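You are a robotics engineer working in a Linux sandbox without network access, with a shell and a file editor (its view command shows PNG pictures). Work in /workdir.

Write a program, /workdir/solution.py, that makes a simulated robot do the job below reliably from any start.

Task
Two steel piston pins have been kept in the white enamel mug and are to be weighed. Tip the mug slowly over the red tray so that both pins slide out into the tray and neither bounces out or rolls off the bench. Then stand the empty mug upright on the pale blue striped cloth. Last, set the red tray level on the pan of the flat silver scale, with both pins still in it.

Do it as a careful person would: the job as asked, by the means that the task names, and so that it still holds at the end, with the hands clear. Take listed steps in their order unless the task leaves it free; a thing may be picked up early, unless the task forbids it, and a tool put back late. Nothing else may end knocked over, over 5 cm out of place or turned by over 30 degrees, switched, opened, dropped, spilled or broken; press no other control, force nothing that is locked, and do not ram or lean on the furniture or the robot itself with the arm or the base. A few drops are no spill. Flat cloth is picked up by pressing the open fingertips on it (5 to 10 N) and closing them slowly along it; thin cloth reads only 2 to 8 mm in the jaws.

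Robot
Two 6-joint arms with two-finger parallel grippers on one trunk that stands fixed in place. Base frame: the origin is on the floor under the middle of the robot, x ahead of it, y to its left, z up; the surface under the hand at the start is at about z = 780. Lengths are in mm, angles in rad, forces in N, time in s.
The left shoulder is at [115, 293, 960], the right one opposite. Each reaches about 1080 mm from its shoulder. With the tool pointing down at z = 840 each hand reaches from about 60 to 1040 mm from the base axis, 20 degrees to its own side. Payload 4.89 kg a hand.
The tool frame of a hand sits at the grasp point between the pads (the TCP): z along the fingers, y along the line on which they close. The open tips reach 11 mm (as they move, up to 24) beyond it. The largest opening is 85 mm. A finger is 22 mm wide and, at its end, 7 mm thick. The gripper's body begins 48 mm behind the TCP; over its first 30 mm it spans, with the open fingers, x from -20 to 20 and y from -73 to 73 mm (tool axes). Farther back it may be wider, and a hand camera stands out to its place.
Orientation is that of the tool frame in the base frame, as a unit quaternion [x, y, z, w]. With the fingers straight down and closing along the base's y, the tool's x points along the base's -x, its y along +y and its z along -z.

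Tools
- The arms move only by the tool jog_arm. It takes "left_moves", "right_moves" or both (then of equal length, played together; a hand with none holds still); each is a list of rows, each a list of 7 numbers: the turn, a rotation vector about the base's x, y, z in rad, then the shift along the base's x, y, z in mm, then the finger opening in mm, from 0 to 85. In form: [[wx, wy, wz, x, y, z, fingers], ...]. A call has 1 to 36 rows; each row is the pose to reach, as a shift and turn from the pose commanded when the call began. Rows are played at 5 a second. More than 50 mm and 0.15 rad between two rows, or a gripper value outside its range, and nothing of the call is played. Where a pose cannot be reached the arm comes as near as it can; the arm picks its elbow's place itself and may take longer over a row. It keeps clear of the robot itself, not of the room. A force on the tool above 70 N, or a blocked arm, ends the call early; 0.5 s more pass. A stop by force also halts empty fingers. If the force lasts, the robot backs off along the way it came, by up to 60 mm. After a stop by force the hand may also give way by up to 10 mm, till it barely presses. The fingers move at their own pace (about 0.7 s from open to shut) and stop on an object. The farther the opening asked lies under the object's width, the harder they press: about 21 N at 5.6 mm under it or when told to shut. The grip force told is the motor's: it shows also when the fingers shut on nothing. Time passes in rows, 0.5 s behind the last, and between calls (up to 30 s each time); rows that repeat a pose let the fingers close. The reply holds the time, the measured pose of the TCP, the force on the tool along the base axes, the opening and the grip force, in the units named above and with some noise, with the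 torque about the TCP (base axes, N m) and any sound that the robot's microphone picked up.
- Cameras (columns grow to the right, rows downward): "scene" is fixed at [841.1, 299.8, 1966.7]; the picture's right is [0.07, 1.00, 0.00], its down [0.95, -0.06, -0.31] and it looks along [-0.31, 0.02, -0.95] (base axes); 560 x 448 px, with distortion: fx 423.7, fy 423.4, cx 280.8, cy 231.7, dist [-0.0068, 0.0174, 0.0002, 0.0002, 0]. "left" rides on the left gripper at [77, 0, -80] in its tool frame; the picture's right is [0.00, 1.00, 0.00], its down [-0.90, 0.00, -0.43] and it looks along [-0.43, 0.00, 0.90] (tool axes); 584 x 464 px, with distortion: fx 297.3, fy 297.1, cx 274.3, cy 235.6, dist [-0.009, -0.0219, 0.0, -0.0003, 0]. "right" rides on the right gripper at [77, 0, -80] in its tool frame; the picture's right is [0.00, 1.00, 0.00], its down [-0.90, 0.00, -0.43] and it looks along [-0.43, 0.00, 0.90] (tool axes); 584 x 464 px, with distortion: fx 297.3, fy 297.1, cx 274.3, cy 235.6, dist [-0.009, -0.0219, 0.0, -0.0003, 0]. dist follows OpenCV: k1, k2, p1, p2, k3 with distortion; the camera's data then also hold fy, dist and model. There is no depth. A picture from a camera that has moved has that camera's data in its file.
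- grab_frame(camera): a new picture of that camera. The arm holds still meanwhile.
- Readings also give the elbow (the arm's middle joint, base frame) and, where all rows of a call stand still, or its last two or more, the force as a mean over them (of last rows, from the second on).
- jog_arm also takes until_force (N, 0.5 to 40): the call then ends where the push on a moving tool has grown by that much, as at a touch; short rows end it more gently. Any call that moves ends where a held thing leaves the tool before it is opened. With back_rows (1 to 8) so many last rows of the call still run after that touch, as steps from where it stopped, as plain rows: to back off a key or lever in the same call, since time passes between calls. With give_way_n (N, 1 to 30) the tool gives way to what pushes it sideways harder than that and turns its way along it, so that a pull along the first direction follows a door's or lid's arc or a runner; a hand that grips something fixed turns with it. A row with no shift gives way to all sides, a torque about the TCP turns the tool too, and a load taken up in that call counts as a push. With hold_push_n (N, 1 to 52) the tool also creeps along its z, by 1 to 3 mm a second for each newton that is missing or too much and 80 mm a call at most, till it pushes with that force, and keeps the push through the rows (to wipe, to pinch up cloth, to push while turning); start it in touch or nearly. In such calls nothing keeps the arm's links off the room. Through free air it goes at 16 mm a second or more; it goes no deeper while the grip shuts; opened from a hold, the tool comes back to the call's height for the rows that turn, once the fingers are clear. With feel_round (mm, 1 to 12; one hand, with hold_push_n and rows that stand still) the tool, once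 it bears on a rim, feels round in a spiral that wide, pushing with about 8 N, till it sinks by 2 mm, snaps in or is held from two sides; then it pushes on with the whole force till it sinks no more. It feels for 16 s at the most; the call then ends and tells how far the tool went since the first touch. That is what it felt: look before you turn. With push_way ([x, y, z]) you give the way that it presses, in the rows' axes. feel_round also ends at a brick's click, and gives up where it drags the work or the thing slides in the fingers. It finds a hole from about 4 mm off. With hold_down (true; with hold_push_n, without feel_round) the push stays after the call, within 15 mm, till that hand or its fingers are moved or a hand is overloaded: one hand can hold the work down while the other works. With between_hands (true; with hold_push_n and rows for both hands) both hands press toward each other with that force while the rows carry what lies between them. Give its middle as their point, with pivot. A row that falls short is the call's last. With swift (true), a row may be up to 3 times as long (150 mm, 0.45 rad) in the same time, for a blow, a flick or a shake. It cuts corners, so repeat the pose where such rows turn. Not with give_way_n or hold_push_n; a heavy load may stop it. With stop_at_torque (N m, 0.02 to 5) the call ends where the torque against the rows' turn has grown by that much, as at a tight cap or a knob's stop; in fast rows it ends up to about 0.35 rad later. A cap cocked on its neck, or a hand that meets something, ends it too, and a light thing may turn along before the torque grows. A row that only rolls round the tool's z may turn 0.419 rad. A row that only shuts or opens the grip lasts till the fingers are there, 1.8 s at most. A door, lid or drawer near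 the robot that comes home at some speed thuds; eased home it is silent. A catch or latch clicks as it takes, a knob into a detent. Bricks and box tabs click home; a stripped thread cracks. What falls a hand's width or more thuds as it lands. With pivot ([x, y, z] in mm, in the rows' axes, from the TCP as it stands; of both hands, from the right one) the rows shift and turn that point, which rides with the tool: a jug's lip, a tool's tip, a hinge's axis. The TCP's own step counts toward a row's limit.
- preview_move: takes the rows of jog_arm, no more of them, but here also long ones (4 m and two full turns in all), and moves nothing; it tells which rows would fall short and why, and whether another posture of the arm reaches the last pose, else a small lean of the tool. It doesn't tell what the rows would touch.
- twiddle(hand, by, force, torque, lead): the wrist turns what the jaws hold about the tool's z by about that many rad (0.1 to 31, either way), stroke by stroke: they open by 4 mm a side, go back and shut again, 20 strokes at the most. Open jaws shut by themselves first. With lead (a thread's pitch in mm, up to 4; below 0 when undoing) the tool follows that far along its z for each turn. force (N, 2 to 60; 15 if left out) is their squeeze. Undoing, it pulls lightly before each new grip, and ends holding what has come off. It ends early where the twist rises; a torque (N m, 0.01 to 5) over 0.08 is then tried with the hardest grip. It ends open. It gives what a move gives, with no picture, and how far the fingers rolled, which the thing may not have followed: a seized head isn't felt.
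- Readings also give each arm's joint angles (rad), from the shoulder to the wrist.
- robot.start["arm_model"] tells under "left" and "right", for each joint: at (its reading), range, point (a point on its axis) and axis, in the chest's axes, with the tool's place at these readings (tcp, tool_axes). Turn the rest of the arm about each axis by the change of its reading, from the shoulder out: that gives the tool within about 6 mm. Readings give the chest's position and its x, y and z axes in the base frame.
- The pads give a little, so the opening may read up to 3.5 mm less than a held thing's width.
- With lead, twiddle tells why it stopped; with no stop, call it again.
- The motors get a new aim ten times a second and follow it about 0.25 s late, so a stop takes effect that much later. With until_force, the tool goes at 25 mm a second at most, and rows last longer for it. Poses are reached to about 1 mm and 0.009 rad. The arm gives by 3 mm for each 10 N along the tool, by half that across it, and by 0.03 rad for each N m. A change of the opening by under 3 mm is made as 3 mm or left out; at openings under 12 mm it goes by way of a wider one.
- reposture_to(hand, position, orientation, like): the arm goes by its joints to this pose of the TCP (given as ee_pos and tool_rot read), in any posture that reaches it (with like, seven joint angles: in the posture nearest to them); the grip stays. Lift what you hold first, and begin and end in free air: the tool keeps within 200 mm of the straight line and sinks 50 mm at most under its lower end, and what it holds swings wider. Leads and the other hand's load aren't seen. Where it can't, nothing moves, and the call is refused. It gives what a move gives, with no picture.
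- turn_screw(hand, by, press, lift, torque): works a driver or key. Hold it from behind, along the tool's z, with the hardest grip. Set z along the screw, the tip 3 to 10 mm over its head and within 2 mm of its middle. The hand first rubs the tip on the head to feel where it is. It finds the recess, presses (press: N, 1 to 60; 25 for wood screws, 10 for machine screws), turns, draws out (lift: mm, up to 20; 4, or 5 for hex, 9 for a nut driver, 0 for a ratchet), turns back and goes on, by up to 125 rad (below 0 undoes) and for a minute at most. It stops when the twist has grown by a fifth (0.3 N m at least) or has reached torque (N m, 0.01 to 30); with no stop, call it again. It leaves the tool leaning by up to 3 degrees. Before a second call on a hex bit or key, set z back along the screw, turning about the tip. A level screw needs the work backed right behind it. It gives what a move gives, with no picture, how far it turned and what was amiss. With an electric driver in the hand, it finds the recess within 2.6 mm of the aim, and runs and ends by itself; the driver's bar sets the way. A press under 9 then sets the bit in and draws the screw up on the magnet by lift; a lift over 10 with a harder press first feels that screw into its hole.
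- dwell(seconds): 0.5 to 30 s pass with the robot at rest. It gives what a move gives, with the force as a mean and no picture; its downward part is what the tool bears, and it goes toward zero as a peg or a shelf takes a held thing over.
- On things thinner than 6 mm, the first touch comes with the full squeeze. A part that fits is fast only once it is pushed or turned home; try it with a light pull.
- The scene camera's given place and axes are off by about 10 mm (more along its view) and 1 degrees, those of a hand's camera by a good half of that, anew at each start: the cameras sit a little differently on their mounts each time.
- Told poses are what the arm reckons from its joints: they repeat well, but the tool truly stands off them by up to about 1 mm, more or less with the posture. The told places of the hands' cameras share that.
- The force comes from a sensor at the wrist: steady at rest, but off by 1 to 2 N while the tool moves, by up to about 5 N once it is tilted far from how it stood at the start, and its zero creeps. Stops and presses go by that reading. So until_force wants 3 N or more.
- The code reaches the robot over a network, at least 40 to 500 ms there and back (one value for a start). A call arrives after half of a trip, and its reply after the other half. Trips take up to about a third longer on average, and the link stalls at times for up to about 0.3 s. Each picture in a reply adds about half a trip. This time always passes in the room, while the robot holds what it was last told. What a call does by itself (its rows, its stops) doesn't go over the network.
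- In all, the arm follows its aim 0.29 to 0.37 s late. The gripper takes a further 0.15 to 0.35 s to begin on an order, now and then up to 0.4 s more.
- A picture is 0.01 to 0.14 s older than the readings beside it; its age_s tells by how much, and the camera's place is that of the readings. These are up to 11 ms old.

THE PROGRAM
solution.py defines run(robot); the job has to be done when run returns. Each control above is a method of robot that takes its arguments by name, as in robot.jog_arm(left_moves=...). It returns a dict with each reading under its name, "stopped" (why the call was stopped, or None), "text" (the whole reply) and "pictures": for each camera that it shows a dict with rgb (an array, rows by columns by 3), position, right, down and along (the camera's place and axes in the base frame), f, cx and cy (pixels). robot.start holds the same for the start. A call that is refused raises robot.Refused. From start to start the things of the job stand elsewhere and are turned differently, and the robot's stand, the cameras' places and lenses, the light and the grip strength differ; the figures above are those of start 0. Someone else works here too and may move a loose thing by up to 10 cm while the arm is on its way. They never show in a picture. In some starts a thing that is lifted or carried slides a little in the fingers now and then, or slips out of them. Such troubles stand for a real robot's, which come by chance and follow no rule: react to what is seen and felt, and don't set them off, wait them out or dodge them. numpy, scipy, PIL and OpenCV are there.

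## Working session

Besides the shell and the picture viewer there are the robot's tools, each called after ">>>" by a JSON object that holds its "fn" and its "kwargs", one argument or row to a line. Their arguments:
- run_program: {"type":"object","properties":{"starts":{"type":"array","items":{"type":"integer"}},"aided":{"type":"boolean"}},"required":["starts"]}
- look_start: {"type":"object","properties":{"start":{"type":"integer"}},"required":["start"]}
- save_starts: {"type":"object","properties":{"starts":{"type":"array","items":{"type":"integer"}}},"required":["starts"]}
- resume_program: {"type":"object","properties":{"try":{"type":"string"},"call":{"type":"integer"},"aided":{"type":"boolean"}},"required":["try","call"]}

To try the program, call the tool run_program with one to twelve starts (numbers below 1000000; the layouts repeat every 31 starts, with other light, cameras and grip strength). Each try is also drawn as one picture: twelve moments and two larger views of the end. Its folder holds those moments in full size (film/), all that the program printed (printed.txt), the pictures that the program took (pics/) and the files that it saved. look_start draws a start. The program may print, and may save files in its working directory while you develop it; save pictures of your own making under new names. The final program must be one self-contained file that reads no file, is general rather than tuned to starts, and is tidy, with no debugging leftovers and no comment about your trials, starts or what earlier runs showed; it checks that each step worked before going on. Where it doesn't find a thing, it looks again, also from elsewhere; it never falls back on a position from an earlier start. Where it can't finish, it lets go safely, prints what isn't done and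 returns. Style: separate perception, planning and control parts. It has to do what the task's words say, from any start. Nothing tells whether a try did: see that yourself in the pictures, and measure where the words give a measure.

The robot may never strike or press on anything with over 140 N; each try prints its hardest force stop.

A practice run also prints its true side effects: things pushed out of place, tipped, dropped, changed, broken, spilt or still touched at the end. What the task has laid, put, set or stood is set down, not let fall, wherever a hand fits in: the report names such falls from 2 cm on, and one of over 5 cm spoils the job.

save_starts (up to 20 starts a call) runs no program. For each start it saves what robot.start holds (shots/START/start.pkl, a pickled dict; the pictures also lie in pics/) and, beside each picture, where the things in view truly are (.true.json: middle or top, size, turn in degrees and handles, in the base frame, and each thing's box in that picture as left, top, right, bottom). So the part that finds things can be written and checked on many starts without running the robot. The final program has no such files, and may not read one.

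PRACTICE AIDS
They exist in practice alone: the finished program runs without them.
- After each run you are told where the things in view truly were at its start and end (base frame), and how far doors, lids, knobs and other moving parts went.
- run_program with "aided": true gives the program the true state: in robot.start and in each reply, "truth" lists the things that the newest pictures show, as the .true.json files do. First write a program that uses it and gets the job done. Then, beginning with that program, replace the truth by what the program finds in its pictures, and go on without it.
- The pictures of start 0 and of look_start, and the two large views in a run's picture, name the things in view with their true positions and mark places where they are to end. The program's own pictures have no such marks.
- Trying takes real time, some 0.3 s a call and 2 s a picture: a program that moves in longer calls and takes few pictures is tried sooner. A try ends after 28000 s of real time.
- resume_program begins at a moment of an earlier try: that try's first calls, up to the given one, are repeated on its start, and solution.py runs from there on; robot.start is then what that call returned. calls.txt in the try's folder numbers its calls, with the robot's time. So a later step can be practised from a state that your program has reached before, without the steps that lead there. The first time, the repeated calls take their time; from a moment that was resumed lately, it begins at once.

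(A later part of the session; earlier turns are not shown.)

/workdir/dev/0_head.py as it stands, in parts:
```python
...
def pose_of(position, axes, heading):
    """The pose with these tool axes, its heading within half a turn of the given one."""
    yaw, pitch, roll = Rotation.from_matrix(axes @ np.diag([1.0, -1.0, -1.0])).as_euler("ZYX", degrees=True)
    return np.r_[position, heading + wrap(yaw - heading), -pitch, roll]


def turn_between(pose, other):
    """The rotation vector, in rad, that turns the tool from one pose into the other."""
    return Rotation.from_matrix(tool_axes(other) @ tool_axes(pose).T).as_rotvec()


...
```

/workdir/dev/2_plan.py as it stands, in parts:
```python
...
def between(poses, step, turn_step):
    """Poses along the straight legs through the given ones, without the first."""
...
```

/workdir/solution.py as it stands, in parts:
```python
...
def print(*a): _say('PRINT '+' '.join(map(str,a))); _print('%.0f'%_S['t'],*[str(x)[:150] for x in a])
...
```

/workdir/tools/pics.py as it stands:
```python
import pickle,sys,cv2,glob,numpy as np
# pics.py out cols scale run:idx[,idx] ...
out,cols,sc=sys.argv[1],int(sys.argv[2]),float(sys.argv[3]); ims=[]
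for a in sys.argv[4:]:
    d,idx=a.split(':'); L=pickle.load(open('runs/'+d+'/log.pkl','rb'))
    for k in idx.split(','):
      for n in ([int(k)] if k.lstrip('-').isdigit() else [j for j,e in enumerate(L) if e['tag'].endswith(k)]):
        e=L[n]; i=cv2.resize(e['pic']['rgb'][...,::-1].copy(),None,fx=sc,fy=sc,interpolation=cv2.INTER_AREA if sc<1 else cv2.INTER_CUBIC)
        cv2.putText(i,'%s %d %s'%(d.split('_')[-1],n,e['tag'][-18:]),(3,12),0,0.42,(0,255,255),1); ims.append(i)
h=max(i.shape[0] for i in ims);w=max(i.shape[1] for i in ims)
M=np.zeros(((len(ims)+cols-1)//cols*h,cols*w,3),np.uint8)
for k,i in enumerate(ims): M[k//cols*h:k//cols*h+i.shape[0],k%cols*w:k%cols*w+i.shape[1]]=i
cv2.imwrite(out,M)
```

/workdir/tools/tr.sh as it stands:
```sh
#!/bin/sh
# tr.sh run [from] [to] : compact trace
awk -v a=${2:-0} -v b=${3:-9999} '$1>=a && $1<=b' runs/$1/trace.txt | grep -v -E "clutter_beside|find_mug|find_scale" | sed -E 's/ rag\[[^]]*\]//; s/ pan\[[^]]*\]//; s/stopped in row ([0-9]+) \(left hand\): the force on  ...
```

>>> {"fn": "run_program", "kwargs": {
  "starts": [66,67,68,69,70,71],
  "aided": true
}}

```text
start 66: the program ran to its end; ended at 148 s after 91 calls; force stops 0; side effects: none; picture: runs/022_start66/film.png
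truly, at the start (base frame, mm): enamel mug middle [390.0, 375.0, 820.0], turned -90.0 degrees; red reject tray middle [456.0, 712.0, 802.0], turned -100.0 degrees; steel piston pin middle [374.0, 390.0, 817.0], turned -90.0 degrees; steel piston pin middle [406.0, 390.0, 817.0], turned -90.0 degrees; cotton rag middle [413.0, 148.0, 781.0], its own corners [[306.0, 245.0, 781.0], [314.0, 47.0, 781.0], [513.0, 55.0, 781.0], [505.0, 252.0, 781.0]], 100% lying open; bench scale pan top [868.0, 375.0, 798.0], turned -90.0 degrees; red stop knob middle [588.0, 509.0, 852.0], slid to 0.0 (shut 0.0, open 7.0); extractor switch middle [585.0, 443.0, 834.0], turned to 40.0 degrees (shut -40.0, open 40.0); grade dial middle [585.0, 378.0, 834.0], turned to -45.0 degrees (shut -45.0, open 45.0); green start button middle [588.0, 575.0, 826.0], slid to -0.0 (shut 0.0, open 2.0); blue reset button middle [588.0, 319.0, 826.0], slid to -0.0 (shut 0.0, open 2.0); white lot card middle [605.0, -10.0, 781.0], turned -87.0 degrees; ink pad middle [650.0, 160.0, 788.0], turned -90.0 degrees; small cleaning brush middle [690.0, 350.0, 797.0], turned -90.0 degrees
truly, at the end (base frame, mm): enamel mug middle [402.0, 154.0, 821.0], turned 151.0 degrees; red reject tray middle [456.0, 712.0, 802.0], turned -100.0 degrees; steel piston pin middle [422.0, 700.0, 797.0], turned 26.0 degrees; steel piston pin middle [490.0, 692.0, 797.0], turned 178.0 degrees; cotton rag middle [406.0, 152.0, 781.0], its own corners [[300.0, 249.0, 781.0], [307.0, 52.0, 781.0], [506.0, 58.0, 781.0], [499.0, 255.0, 781.0]], 100% lying open; bench scale pan top [868.0, 375.0, 798.0], turned -90.0 degrees; blue reset button middle [588.0, 319.0, 826.0], slid to -0.0 (shut 0.0, open 2.0); grade dial middle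 [585.0, 378.0, 834.0], turned to -45.0 degrees (shut -45.0, open 45.0); ink pad middle [650.0, 160.0, 788.0], turned -90.0 degrees; extractor switch middle [585.0, 443.0, 834.0], turned to 40.0 degrees (shut -40.0, open 40.0); rubber stamp middle [680.0, 259.0, 819.0], turned -90.0 degrees; red stop knob middle [588.0, 509.0, 852.0], slid to 0.0 (shut 0.0, open 7.0); white lot card middle [605.0, -10.0, 781.0], turned -87.0 degrees; small cleaning brush middle [690.0, 350.0, 797.0], turned -90.0 degrees
truly, parts that move: red stop knob slides from 0 (shut) to 7 (open) mm: 0 at the start, 0 to 0 on the way, 0 at the end; extractor switch turns from -40 (shut) to 40 (open) degrees: 40 at the start, 40 to 40 on the way, 40 at the end; grade dial turns from -45 (shut) to 45 (open) degrees: -45 at the start, -45 to -45 on the way, -45 at the end; green start button slides from 0 (shut) to 2 (open) mm: -0 at the start, -0 to -0 on the way, -0 at the end; blue reset button slides from 0 (shut) to 2 (open) mm: -0 at the start, -0 to -0 on the way, -0 at the end; bench scale tare button slides from 0 (shut) to 2 (open) mm: -0 at the start, -0 to -0 on the way, -0 at the end
94 laid at [392. 510.] 130 upright
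148 True

start 67: the program ran to its end; ended at 1849 s after 2782 calls; force stops 0; side effects: mug tipped; picture: runs/022_start67/film.png
truly, at the start (base frame, mm): enamel mug middle [340.0, 375.0, 820.0], turned -90.0 degrees; red reject tray middle [374.0, 653.0, 802.0], turned 37.0 degrees; steel piston pin middle [324.0, 390.0, 817.0], turned -90.0 degrees; steel piston pin middle [356.0, 390.0, 817.0], turned -90.0 degrees; cotton rag middle [363.0, 148.0, 781.0], its own corners [[256.0, 245.0, 781.0], [264.0, 47.0, 781.0], [463.0, 55.0, 781.0], [455.0, 252.0, 781.0]], 100% lying open; bench scale pan top [818.0, 375.0, 798.0], turned -90.0 degrees; red stop knob middle [538.0, 509.0, 852.0], slid to 0.0 (shut 0.0, open 7.0); green start button middle [538.0, 575.0, 826.0], slid to -0.0 (shut 0.0, open 2.0); extractor switch middle [535.0, 442.0, 834.0], turned to 40.0 degrees (shut -40.0, open 40.0); grade dial middle [535.0, 378.0, 834.0], turned to -45.0 degrees (shut -45.0, open 45.0); white lot card middle [555.0, -10.0, 781.0], turned -87.0 degrees; ink pad middle [600.0, 160.0, 788.0], turned -90.0 degrees
truly, at the end (base frame, mm): enamel mug middle [393.0, 415.0, 822.0], turned -179.0 degrees; red reject tray middle [374.0, 653.0, 802.0], turned 37.0 degrees; steel piston pin middle [407.0, 649.0, 797.0], turned 121.0 degrees; steel piston pin middle [391.0, 677.0, 797.0], turned 123.0 degrees; cotton rag middle [363.0, 148.0, 781.0], its own corners [[256.0, 245.0, 781.0], [264.0, 47.0, 781.0], [463.0, 55.0, 781.0], [455.0, 252.0, 781.0]], 100% lying open; bench scale pan top [818.0, 375.0, 798.0], turned -90.0 degrees; dark piston middle [781.0, 840.0, 822.0], turned 10.0 degrees; orange bottle lid middle [956.0, 674.0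, 915.0], turned 90.0 degrees; dark piston middle [657.0, 813.0, 822.0], turned 28.0 degrees; big silver piston middle [857.0, 731.0, 828.0], turned -123.0 degrees; dark piston middle [684.0, 934.0, 822.0], turned -75.0 degrees; route card middle [867.0, 844.0, 784.0], its own corners [[822.0, 893.0, 784.0], [840.0, 783.0, 784.0], [911.0, 794.0, 784.0], [893.0, 905.0, 784.0]], 100% lying open; silver piston middle [783.0, 660.0, 821.0], turned -30.0 degrees; tea bottle middle [956.0, 684.0, 848.0], turned 90.0 degrees; mobile phone middle [949.0, 846.0, 788.0], turned -74.0 degrees; dark piston middle [657.0, 1028.0, 822.0], turned -20.0 degrees
truly, parts that move: red stop knob slides from 0 (shut) to 7 (open) mm: 0 at the start, 0 to 0 on the way, 0 at the end; green start button slides from 0 (shut) to 2 (open) mm: -0 at the start, -0 to -0 on the way, -0 at the end; extractor switch turns from -40 (shut) to 40 (open) degrees: 40 at the start, 40 to 40 on the way, 40 at the end; grade dial turns from -45 (shut) to 45 (open) degrees: -45 at the start, -45 to -45 on the way, -45 at the end; blue reset button slides from 0 (shut) to 2 (open) mm: -0 at the start, -0 to -0 on the way, -0 at the end; bench scale tare button slides from 0 (shut) to 2 (open) mm: -0 at the start, -0 to -0 on the way, -0 at the end; gauge plunger slides from 0 (shut) to 10 (open) mm: -0 at the start, -0 to -0 on the way, -0 at the end; gauge needle turns from 0 (shut) to 342 (open) degrees: -0 at the start, -0 to -0 on the way, -0 at the end
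101 laid at [406. 413.] 227 side
380 Setback: the mug was not found.
650 Setback: the mug was not found.
936 Setback: the mug was not found.
1222 Setback: the mug was not found.
1527 Setback: the mug was not found.
1845 Setback: the mug was not found.
1849 False

start 68: the program ran to its end; ended at 288 s after 230 calls; force stops 0; side effects: none; picture: runs/022_start68/film.png
truly, at the start (base frame, mm): enamel mug middle [340.0, 225.0, 820.0], turned -90.0 degrees; red reject tray middle [308.0, 557.0, 802.0], turned -73.0 degrees; steel piston pin middle [324.0, 240.0, 817.0], turned -90.0 degrees; steel piston pin middle [356.0, 240.0, 817.0], turned -90.0 degrees; cotton rag middle [363.0, -2.0, 781.0], its own corners [[256.0, 95.0, 781.0], [264.0, -103.0, 781.0], [463.0, -95.0, 781.0], [455.0, 102.0, 781.0]], 100% lying open; bench scale pan top [818.0, 225.0, 798.0], turned -90.0 degrees; green start button middle [538.0, 425.0, 826.0], slid to -0.0 (shut 0.0, open 2.0); red stop knob middle [538.0, 359.0, 852.0], slid to 0.0 (shut 0.0, open 7.0); blue reset button middle [538.0, 169.0, 826.0], slid to -0.0 (shut 0.0, open 2.0); grade dial middle [535.0, 228.0, 834.0], turned to -45.0 degrees (shut -45.0, open 45.0); dark piston middle [657.0, 663.0, 822.0], turned 28.0 degrees; rubber stamp middle [630.0, 109.0, 819.0], turned -90.0 degrees; ink pad middle [600.0, 10.0, 788.0], turned -90.0 degrees; extractor switch middle [535.0, 293.0, 834.0], turned to 40.0 degrees (shut -40.0, open 40.0); computer mouse middle [685.0, 400.0, 802.0], turned -78.0 degrees; small cleaning brush middle [640.0, 200.0, 797.0], turned -90.0 degrees
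truly, at the end (base frame, mm): enamel mug middle [374.0, -19.0, 821.0], turned -48.0 degrees; red reject tray middle [308.0, 557.0, 802.0], turned -73.0 degrees; steel piston pin middle [292.0, 529.0, 797.0], turned 16.0 degrees; steel piston pin middle [346.0, 542.0, 797.0], turned -166.0 degrees; cotton rag middle [361.0, -4.0, 781.0], its own corners [[252.0, 89.0, 781.0], [266.0, -108.0, 781.0], [464.0, -94.0, 781.0], [450.0, 103.0, 781.0]], 100% lying open; bench scale pan top [818.0, 225.0, 798.0], turned -90.0 degrees; blue reset button middle [538.0, 169.0, 826.0], slid to -0.0 (shut 0.0, open 2.0); grade dial middle [535.0, 228.0, 834.0], turned to -45.0 degrees (shut -45.0, open 45.0); ink pad middle [600.0, 10.0, 788.0], turned -90.0 degrees; extractor switch middle [535.0, 293.0, 834.0], turned to 40.0 degrees (shut -40.0, open 40.0); rubber stamp middle [630.0, 109.0, 819.0], turned -90.0 degrees; white lot card middle [555.0, -160.0, 781.0], turned -87.0 degrees; red stop knob middle [538.0, 359.0, 852.0], slid to 0.0 (shut 0.0, open 7.0); small cleaning brush middle [640.0, 200.0, 797.0], turned -90.0 degrees
truly, parts that move: green start button slides from 0 (shut) to 2 (open) mm: -0 at the start, -0 to -0 on the way, -0 at the end; red stop knob slides from 0 (shut) to 7 (open) mm: 0 at the start, 0 to 0 on the way, 0 at the end; blue reset button slides from 0 (shut) to 2 (open) mm: -0 at the start, -0 to -0 on the way, -0 at the end; grade dial turns from -45 (shut) to 45 (open) degrees: -45 at the start, -45 to -45 on the way, -45 at the end; extractor switch turns from -40 (shut) to 40 (open) degrees: 40 at the start, 40 to 40 on the way, 40 at the end; keyboard drawer slides from 0 (shut) to 240 (open) mm: 0 at the start, 0 to 0 on the way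, 0 at the end; bench scale tare button slides from 0 (shut) to 2 (open) mm: -0 at the start, -0 to -0 on the way, -0 at the end; gauge needle turns from 0 (shut) to 342 (open) degrees: -0 at the start, -0 to -0 on the way, -0 at the end
101 laid at [357. 153.] 249 side
173 Setback: stopped in row 5 (left hand): the held thing left the tool; the commanded pose is now the measured one.
287 True

start 69: the program ran to its end; ended at 3385 s after 3132 calls; force stops 0; side effects: mug tipped; picture: runs/022_start69/film.png
truly, at the start (base frame, mm): enamel mug middle [340.0, 275.0, 820.0], turned -90.0 degrees; red reject tray middle [394.0, 608.0, 802.0], turned -115.0 degrees; steel piston pin middle [324.0, 290.0, 817.0], turned -90.0 degrees; steel piston pin middle [356.0, 290.0, 817.0], turned -90.0 degrees; cotton rag middle [363.0, 48.0, 781.0], its own corners [[256.0, 145.0, 781.0], [264.0, -53.0, 781.0], [463.0, -45.0, 781.0], [455.0, 152.0, 781.0]], 100% lying open; bench scale pan top [818.0, 275.0, 798.0], turned -90.0 degrees; green start button middle [538.0, 475.0, 826.0], slid to -0.0 (shut 0.0, open 2.0); red stop knob middle [538.0, 409.0, 852.0], slid to 0.0 (shut 0.0, open 7.0); dark piston middle [657.0, 713.0, 822.0], turned 28.0 degrees; blue reset button middle [538.0, 219.0, 826.0], slid to -0.0 (shut 0.0, open 2.0)
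truly, at the end (base frame, mm): enamel mug middle [341.0, 433.0, 815.0], turned -170.0 degrees; red reject tray middle [394.0, 608.0, 802.0], turned -115.0 degrees; steel piston pin middle [367.0, 582.0, 797.0], turned 159.0 degrees; steel piston pin middle [401.0, 569.0, 797.0], turned -16.0 degrees; cotton rag middle [363.0, 48.0, 781.0], its own corners [[256.0, 145.0, 781.0], [264.0, -53.0, 781.0], [463.0, -45.0, 781.0], [455.0, 152.0, 781.0]], 100% lying open; bench scale pan top [818.0, 275.0, 798.0], turned -90.0 degrees; dark piston middle [781.0, 740.0, 822.0], turned 10.0 degrees; dark piston middle [684.0, 834.0, 822.0], turned -75.0 degrees; dark piston middle [657.0, 713.0, 822.0], turned 28.0 degrees; dark piston middle [657.0, 928.0, 822.0], turned -20.0 degrees; laser head middle [938.0, 1058.0, 1131.0], slid to -0.0 (shut 0.0, open 60.0); route card middle [867.0, 744.0, 784.0], its own corners [[822.0, 793.0, 784.0], [840.0, 683.0, 784.0], [911.0, 694.0, 784.0], [893.0, 805.0, 784.0]], 100% lying open; black case lid middle [905.0, 918.0, 810.0], turned -90.0 degrees; big silver piston middle [857.0, 631.0, 828.0], turned -123.0 degrees; orange bottle lid middle [956.0, 574.0, 915.0], turned 90.0 degrees; black round case middle [905.0, 918.0, 798.0], turned -90.0 degrees
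truly, parts that move: green start button slides from 0 (shut) to 2 (open) mm: -0 at the start, -0 to -0 on the way, -0 at the end; red stop knob slides from 0 (shut) to 7 (open) mm: 0 at the start, 0 to 0 on the way, 0 at the end; blue reset button slides from 0 (shut) to 2 (open) mm: -0 at the start, -0 to -0 on the way, -0 at the end; extractor switch turns from -40 (shut) to 40 (open) degrees: 40 at the start, 40 to 40 on the way, 40 at the end; grade dial turns from -45 (shut) to 45 (open) degrees: -45 at the start, -45 to -45 on the way, -45 at the end; bench scale tare button slides from 0 (shut) to 2 (open) mm: -0 at the start, -0 to -0 on the way, -0 at the end; laser head slides from 0 (shut) to 60 (open) mm: -0 at the start, -0 to -0 on the way, -0 at the end; gauge plunger slides from 0 (shut) to 10 (open) mm: -0 at the start, -0 to -0 on the way, -0 at the end
115 laid at [348. 427.] 105 side
637 Setback: the mug was not found.
1154 Setback: the mug was not found.
1738 Setback: the mug was not found.
2261 Setback: the mug was not found.
2788 Setback: the mug was not found.
3379 Setback: the mug was not found.
3385 False

start 70: the program ran to its end; ended at 2637 s after 2914 calls; force stops 0; side effects: mug tipped; picture: runs/022_start70/film.png
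truly, at the start (base frame, mm): enamel mug middle [390.0, 375.0, 820.0], turned -90.0 degrees; red reject tray middle [384.0, 594.0, 802.0], turned 52.0 degrees; steel piston pin middle [374.0, 390.0, 817.0], turned -90.0 degrees; steel piston pin middle [406.0, 390.0, 817.0], turned -90.0 degrees; cotton rag middle [413.0, 148.0, 781.0], its own corners [[306.0, 245.0, 781.0], [314.0, 47.0, 781.0], [513.0, 55.0, 781.0], [505.0, 252.0, 781.0]], 100% lying open; bench scale pan top [868.0, 375.0, 798.0], turned -90.0 degrees; red stop knob middle [588.0, 509.0, 852.0], slid to 0.0 (shut 0.0, open 7.0); green start button middle [588.0, 575.0, 826.0], slid to -0.0 (shut 0.0, open 2.0); extractor switch middle [585.0, 443.0, 834.0], turned to 40.0 degrees (shut -40.0, open 40.0); white lot card middle [605.0, -10.0, 781.0], turned -87.0 degrees; grade dial middle [585.0, 378.0, 834.0], turned to -45.0 degrees (shut -45.0, open 45.0); ink pad middle [650.0, 160.0, 788.0], turned -90.0 degrees; blue reset button middle [588.0, 319.0, 826.0], slid to -0.0 (shut 0.0, open 2.0); computer mouse middle [735.0, 550.0, 802.0], turned -78.0 degrees; rubber stamp middle [680.0, 259.0, 819.0], turned -90.0 degrees; dark piston middle [803.0, 70.0, 822.0], turned -15.0 degrees
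truly, at the end (base frame, mm): enamel mug middle [323.0, 349.0, 822.0], turned -139.0 degrees; red reject tray middle [384.0, 594.0, 802.0], turned 52.0 degrees; steel piston pin middle [411.0, 609.0, 797.0], turned -41.0 degrees; steel piston pin middle [385.0, 628.0, 797.0], turned -43.0 degrees; cotton rag middle [413.0, 148.0, 781.0], its own corners [[306.0, 245.0, 781.0], [314.0, 47.0, 781.0], [513.0, 55.0, 781.0], [505.0, 252.0, 781.0]], 100% lying open; bench scale pan top [868.0, 375.0, 798.0], turned -90.0 degrees; dark piston middle [831.0, 840.0, 822.0], turned 10.0 degrees; dark piston middle [707.0, 813.0, 822.0], turned 28.0 degrees; dark piston middle [734.0, 934.0, 822.0], turned -75.0 degrees; dark piston middle [707.0, 1028.0, 822.0], turned -20.0 degrees; big silver piston middle [907.0, 731.0, 828.0], turned -123.0 degrees; orange bottle lid middle [1006.0, 674.0, 915.0], turned 90.0 degrees; route card middle [916.0, 844.0, 784.0], its own corners [[872.0, 894.0, 784.0], [890.0, 783.0, 784.0], [961.0, 794.0, 784.0], [943.0, 905.0, 784.0]], 100% lying open; silver piston middle [833.0, 660.0, 821.0], turned -30.0 degrees; black case lid middle [955.0, 1018.0, 810.0], turned -90.0 degrees; mobile phone middle [999.0, 846.0, 788.0], turned -74.0 degrees
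truly, parts that move: red stop knob slides from 0 (shut) to 7 (open) mm: 0 at the start, 0 to 0 on the way, 0 at the end; green start button slides from 0 (shut) to 2 (open) mm: -0 at the start, -0 to -0 on the way, -0 at the end; extractor switch turns from -40 (shut) to 40 (open) degrees: 40 at the start, 40 to 40 on the way, 40 at the end; grade dial turns from -45 (shut) to 45 (open) degrees: -45 at the start, -45 to -45 on the way, -45 at the end; blue reset button slides from 0 (shut) to 2 (open) mm: -0 at the start, -0 to -0 on the way, -0 at the end; bench scale tare button slides from 0 (shut) to 2 (open) mm: -0 at the start, -0 to -0 on the way, -0 at the end; keyboard drawer slides from 0 (shut) to 240 (open) mm: 0 at the start, 0 to 0 on the way, 0 at the end; laser head slides from 0 (shut) to 60 (open) mm: -0 at the start, -0 to -0 on the way, -0 at the end
113 laid at [334. 360.] 266 side
481 Setback: the mug was not found.
964 Setback: the mug was not found.
1418 Setback: the mug was not found.
1867 Setback: the mug was not found.
2236 Setback: the mug was not found.
2631 Setback: the mug was not found.
2636 False

start 71: the program ran to its end; ended at 151 s after 87 calls; force stops 0; side effects: none; picture: runs/022_start71/film.png
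truly, at the start (base frame, mm): enamel mug middle [390.0, 325.0, 820.0], turned -90.0 degrees; red reject tray middle [444.0, 632.0, 802.0], turned -136.0 degrees; steel piston pin middle [374.0, 340.0, 817.0], turned -90.0 degrees; steel piston pin middle [406.0, 340.0, 817.0], turned -90.0 degrees; cotton rag middle [413.0, 98.0, 781.0], its own corners [[306.0, 195.0, 781.0], [314.0, -3.0, 781.0], [513.0, 5.0, 781.0], [505.0, 202.0, 781.0]], 100% lying open; bench scale pan top [868.0, 325.0, 798.0], turned -90.0 degrees; red stop knob middle [588.0, 459.0, 852.0], slid to 0.0 (shut 0.0, open 7.0); green start button middle [588.0, 525.0, 826.0], slid to -0.0 (shut 0.0, open 2.0); extractor switch middle [585.0, 392.0, 834.0], turned to 40.0 degrees (shut -40.0, open 40.0); grade dial middle [585.0, 328.0, 834.0], turned to -45.0 degrees (shut -45.0, open 45.0)
truly, at the end (base frame, mm): enamel mug middle [412.0, 85.0, 821.0], turned -92.0 degrees; red reject tray middle [444.0, 632.0, 802.0], turned -136.0 degrees; steel piston pin middle [398.0, 629.0, 797.0], turned -47.0 degrees; steel piston pin middle [445.0, 605.0, 797.0], turned 163.0 degrees; cotton rag middle [413.0, 94.0, 781.0], its own corners [[306.0, 191.0, 781.0], [315.0, -7.0, 781.0], [513.0, 1.0, 781.0], [505.0, 198.0, 781.0]], 100% lying open; bench scale pan top [868.0, 325.0, 798.0], turned -90.0 degrees; blue reset button middle [588.0, 269.0, 826.0], slid to -0.0 (shut 0.0, open 2.0); grade dial middle [585.0, 328.0, 834.0], turned to -45.0 degrees (shut -45.0, open 45.0); ink pad middle [650.0, 110.0, 788.0], turned -90.0 degrees; extractor switch middle [585.0, 392.0, 834.0], turned to 40.0 degrees (shut -40.0, open 40.0); rubber stamp middle [680.0, 209.0, 819.0], turned -90.0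 degrees; red stop knob middle [588.0, 459.0, 852.0], slid to 0.0 (shut 0.0, open 7.0); white lot card middle [605.0, -60.0, 781.0], turned -87.0 degrees; small cleaning brush middle [690.0, 300.0, 797.0], turned -90.0 degrees
truly, parts that move: red stop knob slides from 0 (shut) to 7 (open) mm: 0 at the start, 0 to 0 on the way, 0 at the end; green start button slides from 0 (shut) to 2 (open) mm: -0 at the start, -0 to -0 on the way, -0 at the end; extractor switch turns from -40 (shut) to 40 (open) degrees: 40 at the start, 40 to 40 on the way, 40 at the end; grade dial turns from -45 (shut) to 45 (open) degrees: -45 at the start, -45 to -45 on the way, -45 at the end; blue reset button slides from 0 (shut) to 2 (open) mm: -0 at the start, -0 to -0 on the way, -0 at the end; bench scale tare button slides from 0 (shut) to 2 (open) mm: -0 at the start, -0 to -0 on the way, -0 at the end; keyboard drawer slides from 0 (shut) to 240 (open) mm: 0 at the start, 0 to 0 on the way, 0 at the end
100 laid at [351. 383.] 262 upright
151 True
```

```bash
cd /workdir && f(){ tools/tr.sh $1 $2 $3 | sed -E 's/ (pin|tray)\[[^]]*\]//g' | grep -v PREVIEW | cut -c1-215; }; f 022_start67 101 135; f 022_start69 115 180; f 022_start70 113 135; f 022_start68 101 260; grep -c PREVIEW runs/022*/trace.txt
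```

```text
 101.2 #57 dwell _lay_mug/load F[0.0,-2.1,1.2] T[0.13,-0.07,-0.01] w85.2
 101.2 PRINT laid at [406. 413.] 227 side
 105.0 #60 pic15 stands_on_cloth/locate_mug [350,457,1097,270,11,0] w85.2 mug[393,415,822,-179,62] | sight_mug=None
 109.6 #63 pic16 locate_mug/wide_views [430,401,1199,180,0,0] w85.2 mug[393,415,822,-179,62] | fallen_mug_guesses=[(413,436,y0 FALLEN)] | mug_guesses=[(535,46,y0) (522,328,y0) (593,190,y0)]
 113.9 #66 pic17 stands_on_cloth/locate_mug [413,495,1097,270,12,0] w85.2 mug[393,415,822,-179,62] | sight_mug=None
 118.8 #69 pic18 locate_mug/look_round [495,436,988,360,-34,0] w85.2 mug[393,415,822,-179,62] | sight_fallen_mug=None

 115.2 #58 dwell _lay_mug/load F[0.2,-1.5,-2.0] T[0.0,0.17,-0.06] w85.1
 115.2 PRINT laid at [348. 427.] 105 side
 121.9 #61 pic15 stands_on_cloth/locate_mug [295,556,1096,270,11,0] w85.1 mug[341,433,815,-170,88] | sight_mug=None
 127.8 #64 pic16 locate_mug/wide_views [430,400,1200,180,0,0] w85.1 mug[341,433,815,-170,88] | fallen_mug_guesses=[(356,436,y0 FALLEN)] | mug_guesses=[(593,100,y0) (525,232,y0) (662,715,y0)]
 133.3 #67 pic17 stands_on_cloth/locate_mug [356,496,1096,270,12,0] w85.1 mug[341,433,815,-170,88] | sight_mug=None
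 139.7 #70 pic18 locate_mug/look_round [439,436,988,360,-34,0] w85.1 mug[341,433,815,-170,88] | sight_fallen_mug=None
 172.2 #118 pic19 locate_mug/look_round [348,436,1007,180,-10,0] w85.1 mug[341,433,815,-170,88] | sight_fallen_mug=None
 178.5 #121 pic20 locate_mug/look_round [356,354,989,270,-34,0] w85.1 mug[341,433,815,-170,88] | sight_fallen_mug=None

 116.8 #59 pic15 stands_on_cloth/locate_mug [376,461,1096,270,12,0] w85.1 mug[323,349,822,-139,62] | sight_mug=None
 122.3 #62 pic16 locate_mug/wide_views [430,400,1200,180,0,0] w85.1 mug[323,349,822,-139,62] | fallen_mug_guesses=[(329,373,y0 FALLEN)] | mug_guesses=[(566,37,y0) (568,328,y0) (740,940,y0)]
 127.5 #65 pic17 stands_on_cloth/locate_mug [329,432,1097,270,12,0] w85.1 mug[323,349,822,-139,62] | sight_mug=None
 133.6 #68 pic18 locate_mug/look_round [411,374,988,360,-34,0] w85.1 mug[323,349,822,-139,62] | sight_fallen_mug=None

 101.0 #55 dwell _lay_mug/load F[0.9,1.9,3.5] T[-0.3,0.39,-0.17] w85.1
 101.0 PRINT laid at [357. 153.] 249 side
 104.5 #58 pic15 stands_on_cloth/locate_mug [366,282,1097,270,11,0] w85.1 mug[355,145,815,-23,88] | sight_mug=None
 109.7 #61 pic16 locate_mug/wide_views [430,401,1199,180,0,0] w85.1 mug[355,145,815,-23,88] | fallen_mug_guesses=[(353,163,y0 FALLEN) (527,469,y0 FALLEN)] | mug_guesses=[(353,157,y0)]
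 114.9 #64 pic17 stands_on_cloth/locate_mug [353,222,1096,270,11,0] w85.1 mug[355,145,815,-23,88] | sight_mug=None
 127.9 #88 pic18 locate_mug/look_round [411,105,989,315,-33,0] w85.1 mug[355,145,815,-23,88] | sight_fallen_mug=None
 144.5 #114 pic19 locate_mug/look_round [295,221,988,135,-34,0] w85.1 mug[355,145,815,-23,88] | sight_fallen_mug=None
 148.9 #117 pic20 locate_mug/look_round [270,164,988,180,-34,0] w85.1 mug[355,145,815,-23,88] | sight_fallen_mug=None
 154.7 #120 pic21 locate_mug/look_round [353,81,988,270,-33,0] w85.1 mug[355,145,815,-23,88] | sight_fallen_mug=(345,149,y-111 FALLEN) | plan_fallen_grasp=[G(-5,51,p68,h0) R3[329,110,912,249,-20,0]]
 159.7 #124 pic22 take/reach_for_fallen [330,110,912,249,-20,0] w85.1 mug[355,145,815,-23,88] | sight_fallen_mug=(344,149,y-111 FALLEN)
 166.1 #127 pic23 take/close_on [340,139,826,249,-20,0] w85.1 mug[356,145,814,-23,88] | held=G(-5,52,p68,h0)
 172.7 #130 STOP take/close_on stopped in row 5 (left hand): the held thing left the tool; the commanded pose is now the measured one w50.7 z891.6
 172.7 PRINT Setback: stopped in row 5 (left hand): the held thing left the tool; the commanded pose is now the measured one.
 174.3 #131 dwell let_go/load F[-0.3,0.6,0.7] T[-0.09,-0.01,-0.04] w0.0
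 181.0 #136 pic24 stands_on_cloth/locate_mug [340,199,1096,270,12,0] w84.7 mug[346,118,815,-29,87] | sight_mug=None
 186.3 #139 pic25 locate_mug/wide_views [430,400,1200,180,0,0] w84.7 mug[346,118,815,-29,87] | fallen_mug_guesses=[] | mug_guesses=[(599,55,y0)]
 191.5 #142 pic26 stands_on_cloth/locate_mug [599,114,1096,270,11,0] w84.7 mug[346,118,815,-29,87] | sight_mug=None
 191.5 #143 pic27 locate_mug/wide_views [599,114,1096,270,11,0] w84.7 mug[346,118,815,-29,87] | fallen_mug_guesses=[(338,133,y0 FALLEN) (620,13,y0 FALLEN)] | mug_guesses=[(653,661,y0) (337,133,y0) (605,25,y0)]
 196.7 #146 pic28 stands_on_cloth/locate_mug [338,193,1096,270,12,0] w84.7 mug[346,118,815,-29,87] | sight_mug=None
 209.3 #170 pic29 locate_mug/look_round [396,75,988,315,-34,0] w84.7 mug[346,118,815,-29,87] | sight_fallen_mug=None
 225.1 #196 pic30 locate_mug/look_round [280,191,989,135,-34,0] w84.7 mug[346,118,815,-29,87] | sight_fallen_mug=None
 229.3 #199 pic31 locate_mug/look_round [256,133,988,180,-34,0] w84.7 mug[346,118,815,-29,87] | sight_fallen_mug=None
 235.0 #202 pic32 locate_mug/look_round [337,51,988,270,-33,0] w84.7 mug[346,118,815,-29,87] | sight_fallen_mug=(336,123,y-117 FALLEN) | plan_fallen_grasp=[G(-5,51,p68,h0) R3[316,86,912,243,-20,0]]
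 240.2 #206 pic33 take/reach_for_fallen [317,85,912,242,-20,0] w84.7 mug[346,118,815,-29,87] | sight_fallen_mug=(335,123,y-116 FALLEN)
 246.4 #209 pic34 take/close_on [330,113,827,243,-20,0] w84.7 mug[346,118,815,-29,87] | held=G(-5,52,p67,h0)
 253.6 #213 pic35 close_on/watch [330,114,912,243,-20,0] w81.1 mug[346,119,897,-29,88] | held=G(-8,52,p67,h0) | plan_look_past_mug=R4[372,290,930,270,50,0]
runs/022_start66/trace.txt:3
runs/022_start67/trace.txt:1822
runs/022_start68/trace.txt:88
runs/022_start69/trace.txt:1985
runs/022_start70/trace.txt:1964
runs/022_start71/trace.txt:3
```

```bash
cd /workdir && for r in 66 68 69 71; do grep PREVIEW runs/022_start$r/trace.txt | head -50 | sed -E 's/^ *([0-9.]+) #[0-9]+ PREVIEW//; s/row [0-9, ]+//g; s/short by.*//' | uniq -c | head -8; echo; done; python3 tools/pics.py view/a.png 4 0.6 022_start67:17,18 022_start70:17 022_start69:17,18,19,20 022_start68:25
```

```text
      1  g/plan_pinch/plan_route  short: (: joint 6 at its end (1 is at the shoulder); shor
      1  g/plan_pinch/plan_route  short: (: joint 6 at its end (1 is at the shoulder);
      1  g/plan_pinch/plan_route  short: (: joint 6 at its end (1 is at the shoulder); shor

     50  look_round/plan_look/plan_route  short: (: joint 6 at its end (1 is at the shoulder); 

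      3  _lay_mug/plan_route  short: (: joint 6 at its end (1 is at the shoulder); 
      3  look_round/plan_look/plan_route  short: (: joint 6 at its end (1 is at the shoulder); 
      1  look_round/plan_look/plan_route  short: (: the arm would meet the robot's body; 
      3  look_round/plan_look/plan_route  short: (: joint 6 at its end (1 is at the shoulder); 
      1  look_round/plan_look/plan_route  short: (: joint 6 at its end (1 is at the shoulder); short
     14  look_round/plan_look/plan_route  short: (: joint 6 at its end (1 is at the shoulder); 
      1  look_round/plan_look/plan_route  short: (: joint 6 at its end (1 is at the shoulder); short
     10  look_round/plan_look/plan_route  short: (: joint 6 at its end (1 is at the shoulder); 

      3  _lay_mug/plan_route  short: (: joint 6 at its end (1 is at the shoulder); 
```

View /workdir/view/a.png

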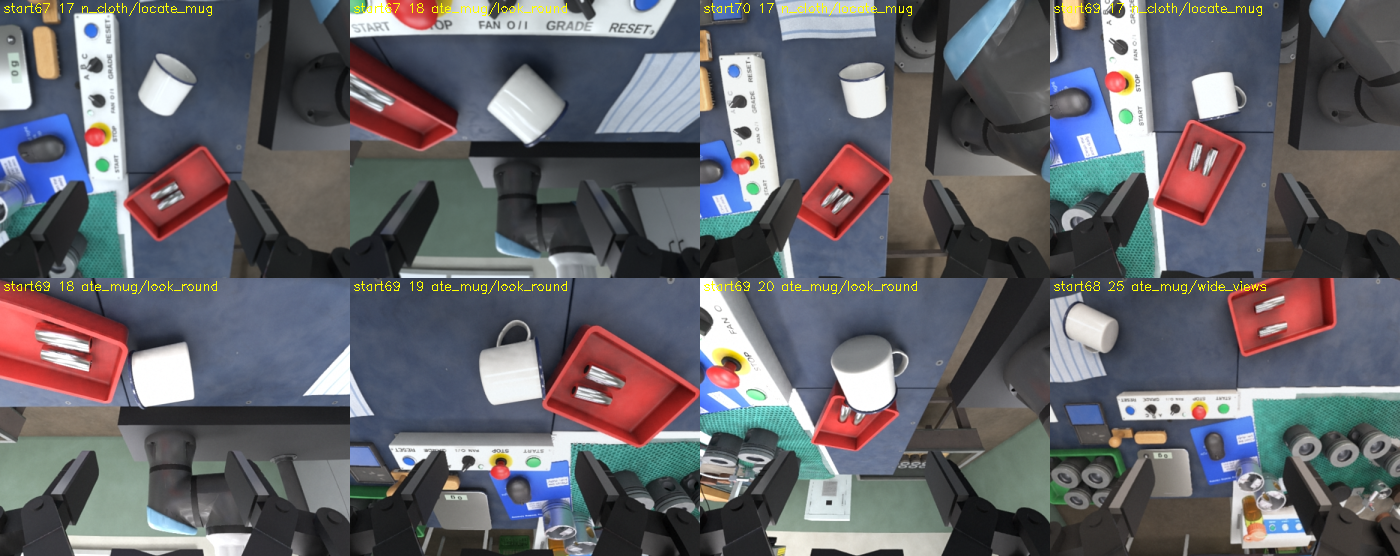

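```bash
cd /workdir && cat > /tmp/probe_a.py <<'EOF'

import pickle
def run(robot):
    s = robot.start
    print(s['left_joint angles'], s['left_ee_pos'], s.get('left joints allow a turn about the tool\'s z of'))
    pose = pose_of(s['left_ee_pos'], Rotation.from_quat(s['left_tool_rot']).as_matrix(), 270); print(pose)
    for total in (-170,-200,-260,120):
      for pitch in (0,-45):
        poses=between([pose,pose+[0,0,0,total,pitch,0]],150,28)
        wrapped=[turn_between(pose,p) for p in poses]
        un=[];prev=np.zeros(3)
        for r in wrapped:
            alt=r*(1-2*np.pi/np.linalg.norm(r))
            prev=min((r,alt),key=lambda v:np.linalg.norm(v-prev)); un.append(prev)
        for name,rs in (('wrapped',wrapped),('unwrapped',un)):
            try: t=robot.preview_move(left_moves=[[*map(float,r),0,0,0,85] for r in rs])['text'][:130]
            except robot.Refused as e: t='REF '+str(e)[:100]
            print(total,pitch,name,t)
EOF
cat dev/0_head.py dev/1_see.py dev/2_plan.py dev/3_act.py /tmp/probe_a.py > solution.py; grep -n "look_round\|locate_mug" runs/022_start69/trace.txt | head -12 | cut -c1-200
```

```text
6:  18.1 #7 pic1 prepare/survey/locate_mug [341, 351, 1066, 270, 12, 0] w85.1 mug[340,275,820,-90,0] tray[394,608,802,-115,0] pin[324,290,817,-90,0] pin[356,290,817,-90,0] rag[363,48,781] pan[818,275,
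18:  40.1 #19 pic5 pour/locate_mug [341, 348, 1017, 270, 12, 0] w85.1 mug[340,275,820,-90,0] tray[394,608,802,-115,0] pin[324,290,817,-90,0] pin[356,290,817,-90,0] rag[363,48,781] pan[818,275,798,-90]
51: 121.9 #61 pic15 stand_on_cloth/stands_on_cloth/locate_mug [295, 556, 1096, 270, 11, 0] w85.1 mug[341,433,815,-170,88] tray[394,608,802,-115,0] pin[367,582,797,159,90] pin[401,569,797,-16,90] rag[3
54: 127.8 #64 pic16 stands_on_cloth/locate_mug/wide_views [430, 400, 1200, 180, 0, 0] w85.1 mug[341,433,815,-170,88] tray[394,608,802,-115,0] pin[367,582,797,159,90] pin[401,569,797,-16,90] rag[363,48
57: 133.3 #67 pic17 stand_on_cloth/stands_on_cloth/locate_mug [356, 496, 1096, 270, 12, 0] w85.1 mug[341,433,815,-170,88] tray[394,608,802,-115,0] pin[367,582,797,159,90] pin[401,569,797,-16,90] rag[3
60: 139.7 #70 pic18 stands_on_cloth/locate_mug/look_round [439, 436, 988, 360, -34, 0] w85.1 mug[341,433,815,-170,88] tray[394,608,802,-115,0] pin[367,582,797,159,90] pin[401,569,797,-16,90] rag[363,4
62: 139.7 #71 PREVIEW look_round/plan_look/plan_route  short: row 8, 9, 10, 11, 12 (row 8: joint 6 at its end (1 is at the shoulder); short by 4.0 mm and 
63: 139.7 #72 PREVIEW look_round/plan_look/plan_route  short: row 10, 11, 12, 13, 14, 15, 16 (row 10: joint 6 at its end (1 is at the shoulder); short by 
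64: 139.7 #73 PREVIEW look_round/plan_look/plan_route  short: row 8, 9, 10, 11, 12 (row 8: joint 6 at its end (1 is at the shoulder); short by 13.0 mm and
65: 139.7 #74 PREVIEW look_round/plan_look/plan_route  short: row 7, 8, 9, 10, 11 (row 7: the arm would meet the robot's body; short by 8.0 mm and 0.262 r
66: 139.7 #75 PREVIEW look_round/plan_look/plan_route  short: row 10, 11, 12, 13, 14, 15 (row 10: joint 6 at its end (1 is at the shoulder); short by 5.0 
67: 139.7 #76 PREVIEW look_round/plan_look/plan_route  short: row 9, 10, 11, 12 (row 9: joint 6 at its end (1 is at the shoulder); short by 12.0 mm and 2.
```

>>> {"fn": "resume_program", "kwargs": {
  "try": "022_start69",
  "call": 69
}}

```text
start 69: the program ran to its end; ended at 147 s after 16 calls; force stops 0; side effects: mug tipped; picture: runs/023_start69/film.png
truly, at the start (base frame, mm): enamel mug middle [340.0, 275.0, 820.0], turned -90.0 degrees; red reject tray middle [394.0, 608.0, 802.0], turned -115.0 degrees; steel piston pin middle [324.0, 290.0, 817.0], turned -90.0 degrees; steel piston pin middle [356.0, 290.0, 817.0], turned -90.0 degrees; cotton rag middle [363.0, 48.0, 781.0], its own corners [[256.0, 145.0, 781.0], [264.0, -53.0, 781.0], [463.0, -45.0, 781.0], [455.0, 152.0, 781.0]], 100% lying open; bench scale pan top [818.0, 275.0, 798.0], turned -90.0 degrees; green start button middle [538.0, 475.0, 826.0], slid to -0.0 (shut 0.0, open 2.0); red stop knob middle [538.0, 409.0, 852.0], slid to 0.0 (shut 0.0, open 7.0); dark piston middle [657.0, 713.0, 822.0], turned 28.0 degrees; blue reset button middle [538.0, 219.0, 826.0], slid to -0.0 (shut 0.0, open 2.0)
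truly, at the end (base frame, mm): enamel mug middle [341.0, 433.0, 815.0], turned -170.0 degrees; red reject tray middle [394.0, 608.0, 802.0], turned -115.0 degrees; steel piston pin middle [367.0, 582.0, 797.0], turned 159.0 degrees; steel piston pin middle [401.0, 569.0, 797.0], turned -16.0 degrees; cotton rag middle [363.0, 48.0, 781.0], its own corners [[256.0, 145.0, 781.0], [264.0, -53.0, 781.0], [463.0, -45.0, 781.0], [455.0, 152.0, 781.0]], 100% lying open; bench scale pan top [818.0, 275.0, 798.0], turned -90.0 degrees; red stop knob middle [538.0, 409.0, 852.0], slid to 0.0 (shut 0.0, open 7.0); green start button middle [538.0, 475.0, 826.0], slid to -0.0 (shut 0.0, open 2.0); extractor switch middle [535.0, 342.0, 834.0], turned to 40.0 degrees (shut -40.0, open 40.0); grade dial middle [535.0, 278.0, 834.0], turned to -45.0 degrees (shut -45.0, open 45.0); blue reset button middle [538.0, 219.0, 826.0], slid to -0.0 (shut 0.0, open 2.0); computer mouse middle [685.0, 450.0, 802.0], turned -78.0 degrees; small cleaning brush middle [640.0, 250.0, 797.0], turned -90.0 degrees; blue mouse mat middle [725.0, 493.0, 781.0], turned -78.0 degrees; rubber stamp middle [630.0, 159.0, 819.0], turned -90.0 degrees; dark piston middle [657.0, 713.0, 822.0], turned 28.0 degrees
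truly, parts that move: green start button slides from 0 (shut) to 2 (open) mm: -0 at the start, -0 to -0 on the way, -0 at the end; red stop knob slides from 0 (shut) to 7 (open) mm: 0 at the start, 0 to 0 on the way, 0 at the end; blue reset button slides from 0 (shut) to 2 (open) mm: -0 at the start, -0 to -0 on the way, -0 at the end; extractor switch turns from -40 (shut) to 40 (open) degrees: 40 at the start, 40 to 40 on the way, 40 at the end; grade dial turns from -45 (shut) to 45 (open) degrees: -45 at the start, -45 to -45 on the way, -45 at the end; bench scale tare button slides from 0 (shut) to 2 (open) mm: -0 at the start, -0 to -0 on the way, -0 at the end
[-0.297, 0.105, 0.0, 1.829, 1.365, 1.731, 2.89] [439.0, 436.1, 988.4] [5.934, -0.175]
[ 4.39000000e+02  4.36100000e+02  9.88400000e+02  3.59788246e+02
 -3.37163308e+01 -3.03647305e-01]
-170 0 wrapped every row is in reach
-170 0 unwrapped every row is in reach
-170 -45 wrapped left hand would fall short: row 5, 6, 7 (row 5: the arm would meet the robot's body; short by 0.0 mm and 0.401 rad; no clear postu
-170 -45 unwrapped left hand would fall short: row 5, 6, 7 (row 5: the arm would meet the robot's body; short by 0.0 mm and 0.401 rad; no clear postu
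-200 0 wrapped left hand would fall short: row 8 (row 8: joint 6 at its end (1 is at the shoulder); short by 1.0 mm and 2.496 rad; another postur
-200 0 unwrapped every row is in reach
-200 -45 wrapped left hand would fall short: row 5, 6, 7, 8 (row 5: the arm would meet the robot's body; short by 0.0 mm and 0.367 rad; no clear po
-200 -45 unwrapped left hand would fall short: row 5, 6, 7, 8 (row 5: the arm would meet the robot's body; short by 0.0 mm and 0.367 rad; no clear po
-260 0 wrapped left hand would fall short: row 7, 8, 9, 10 (row 7: joint 6 at its end (1 is at the shoulder); short by 1.0 mm and 2.81 rad; anoth
-260 0 unwrapped every row is in reach
-260 -45 wrapped left hand would fall short: row 6, 7, 8, 9, 10 (row 6: the arm would meet the robot's body; short by 0.0 mm and 0.209 rad; another
-260 -45 unwrapped left hand would fall short: row 6, 7, 8, 9, 10 (row 6: the arm would meet the robot's body; short by 0.0 mm and 0.209 rad; another
120 0 wrapped left hand would fall short: row 1, 2, 3, 4, 5 (row 1: joint 6 at its end (1 is at the shoulder); short by 1.0 mm and 0.122 rad; an
120 0 unwrapped left hand would fall short: row 1, 2, 3, 4, 5 (row 1: joint 6 at its end (1 is at the shoulder); short by 1.0 mm and 0.122 rad; an
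120 -45 wrapped left hand would fall short: row 1, 2, 3, 4, 5 (row 1: joint 6 at its end (1 is at the shoulder); short by 1.0 mm and 0.14 rad; ano
120 -45 unwrapped left hand would fall short: row 1, 2, 3, 4, 5 (row 1: joint 6 at its end (1 is at the shoulder); short by 1.0 mm and 0.14 rad; ano
```

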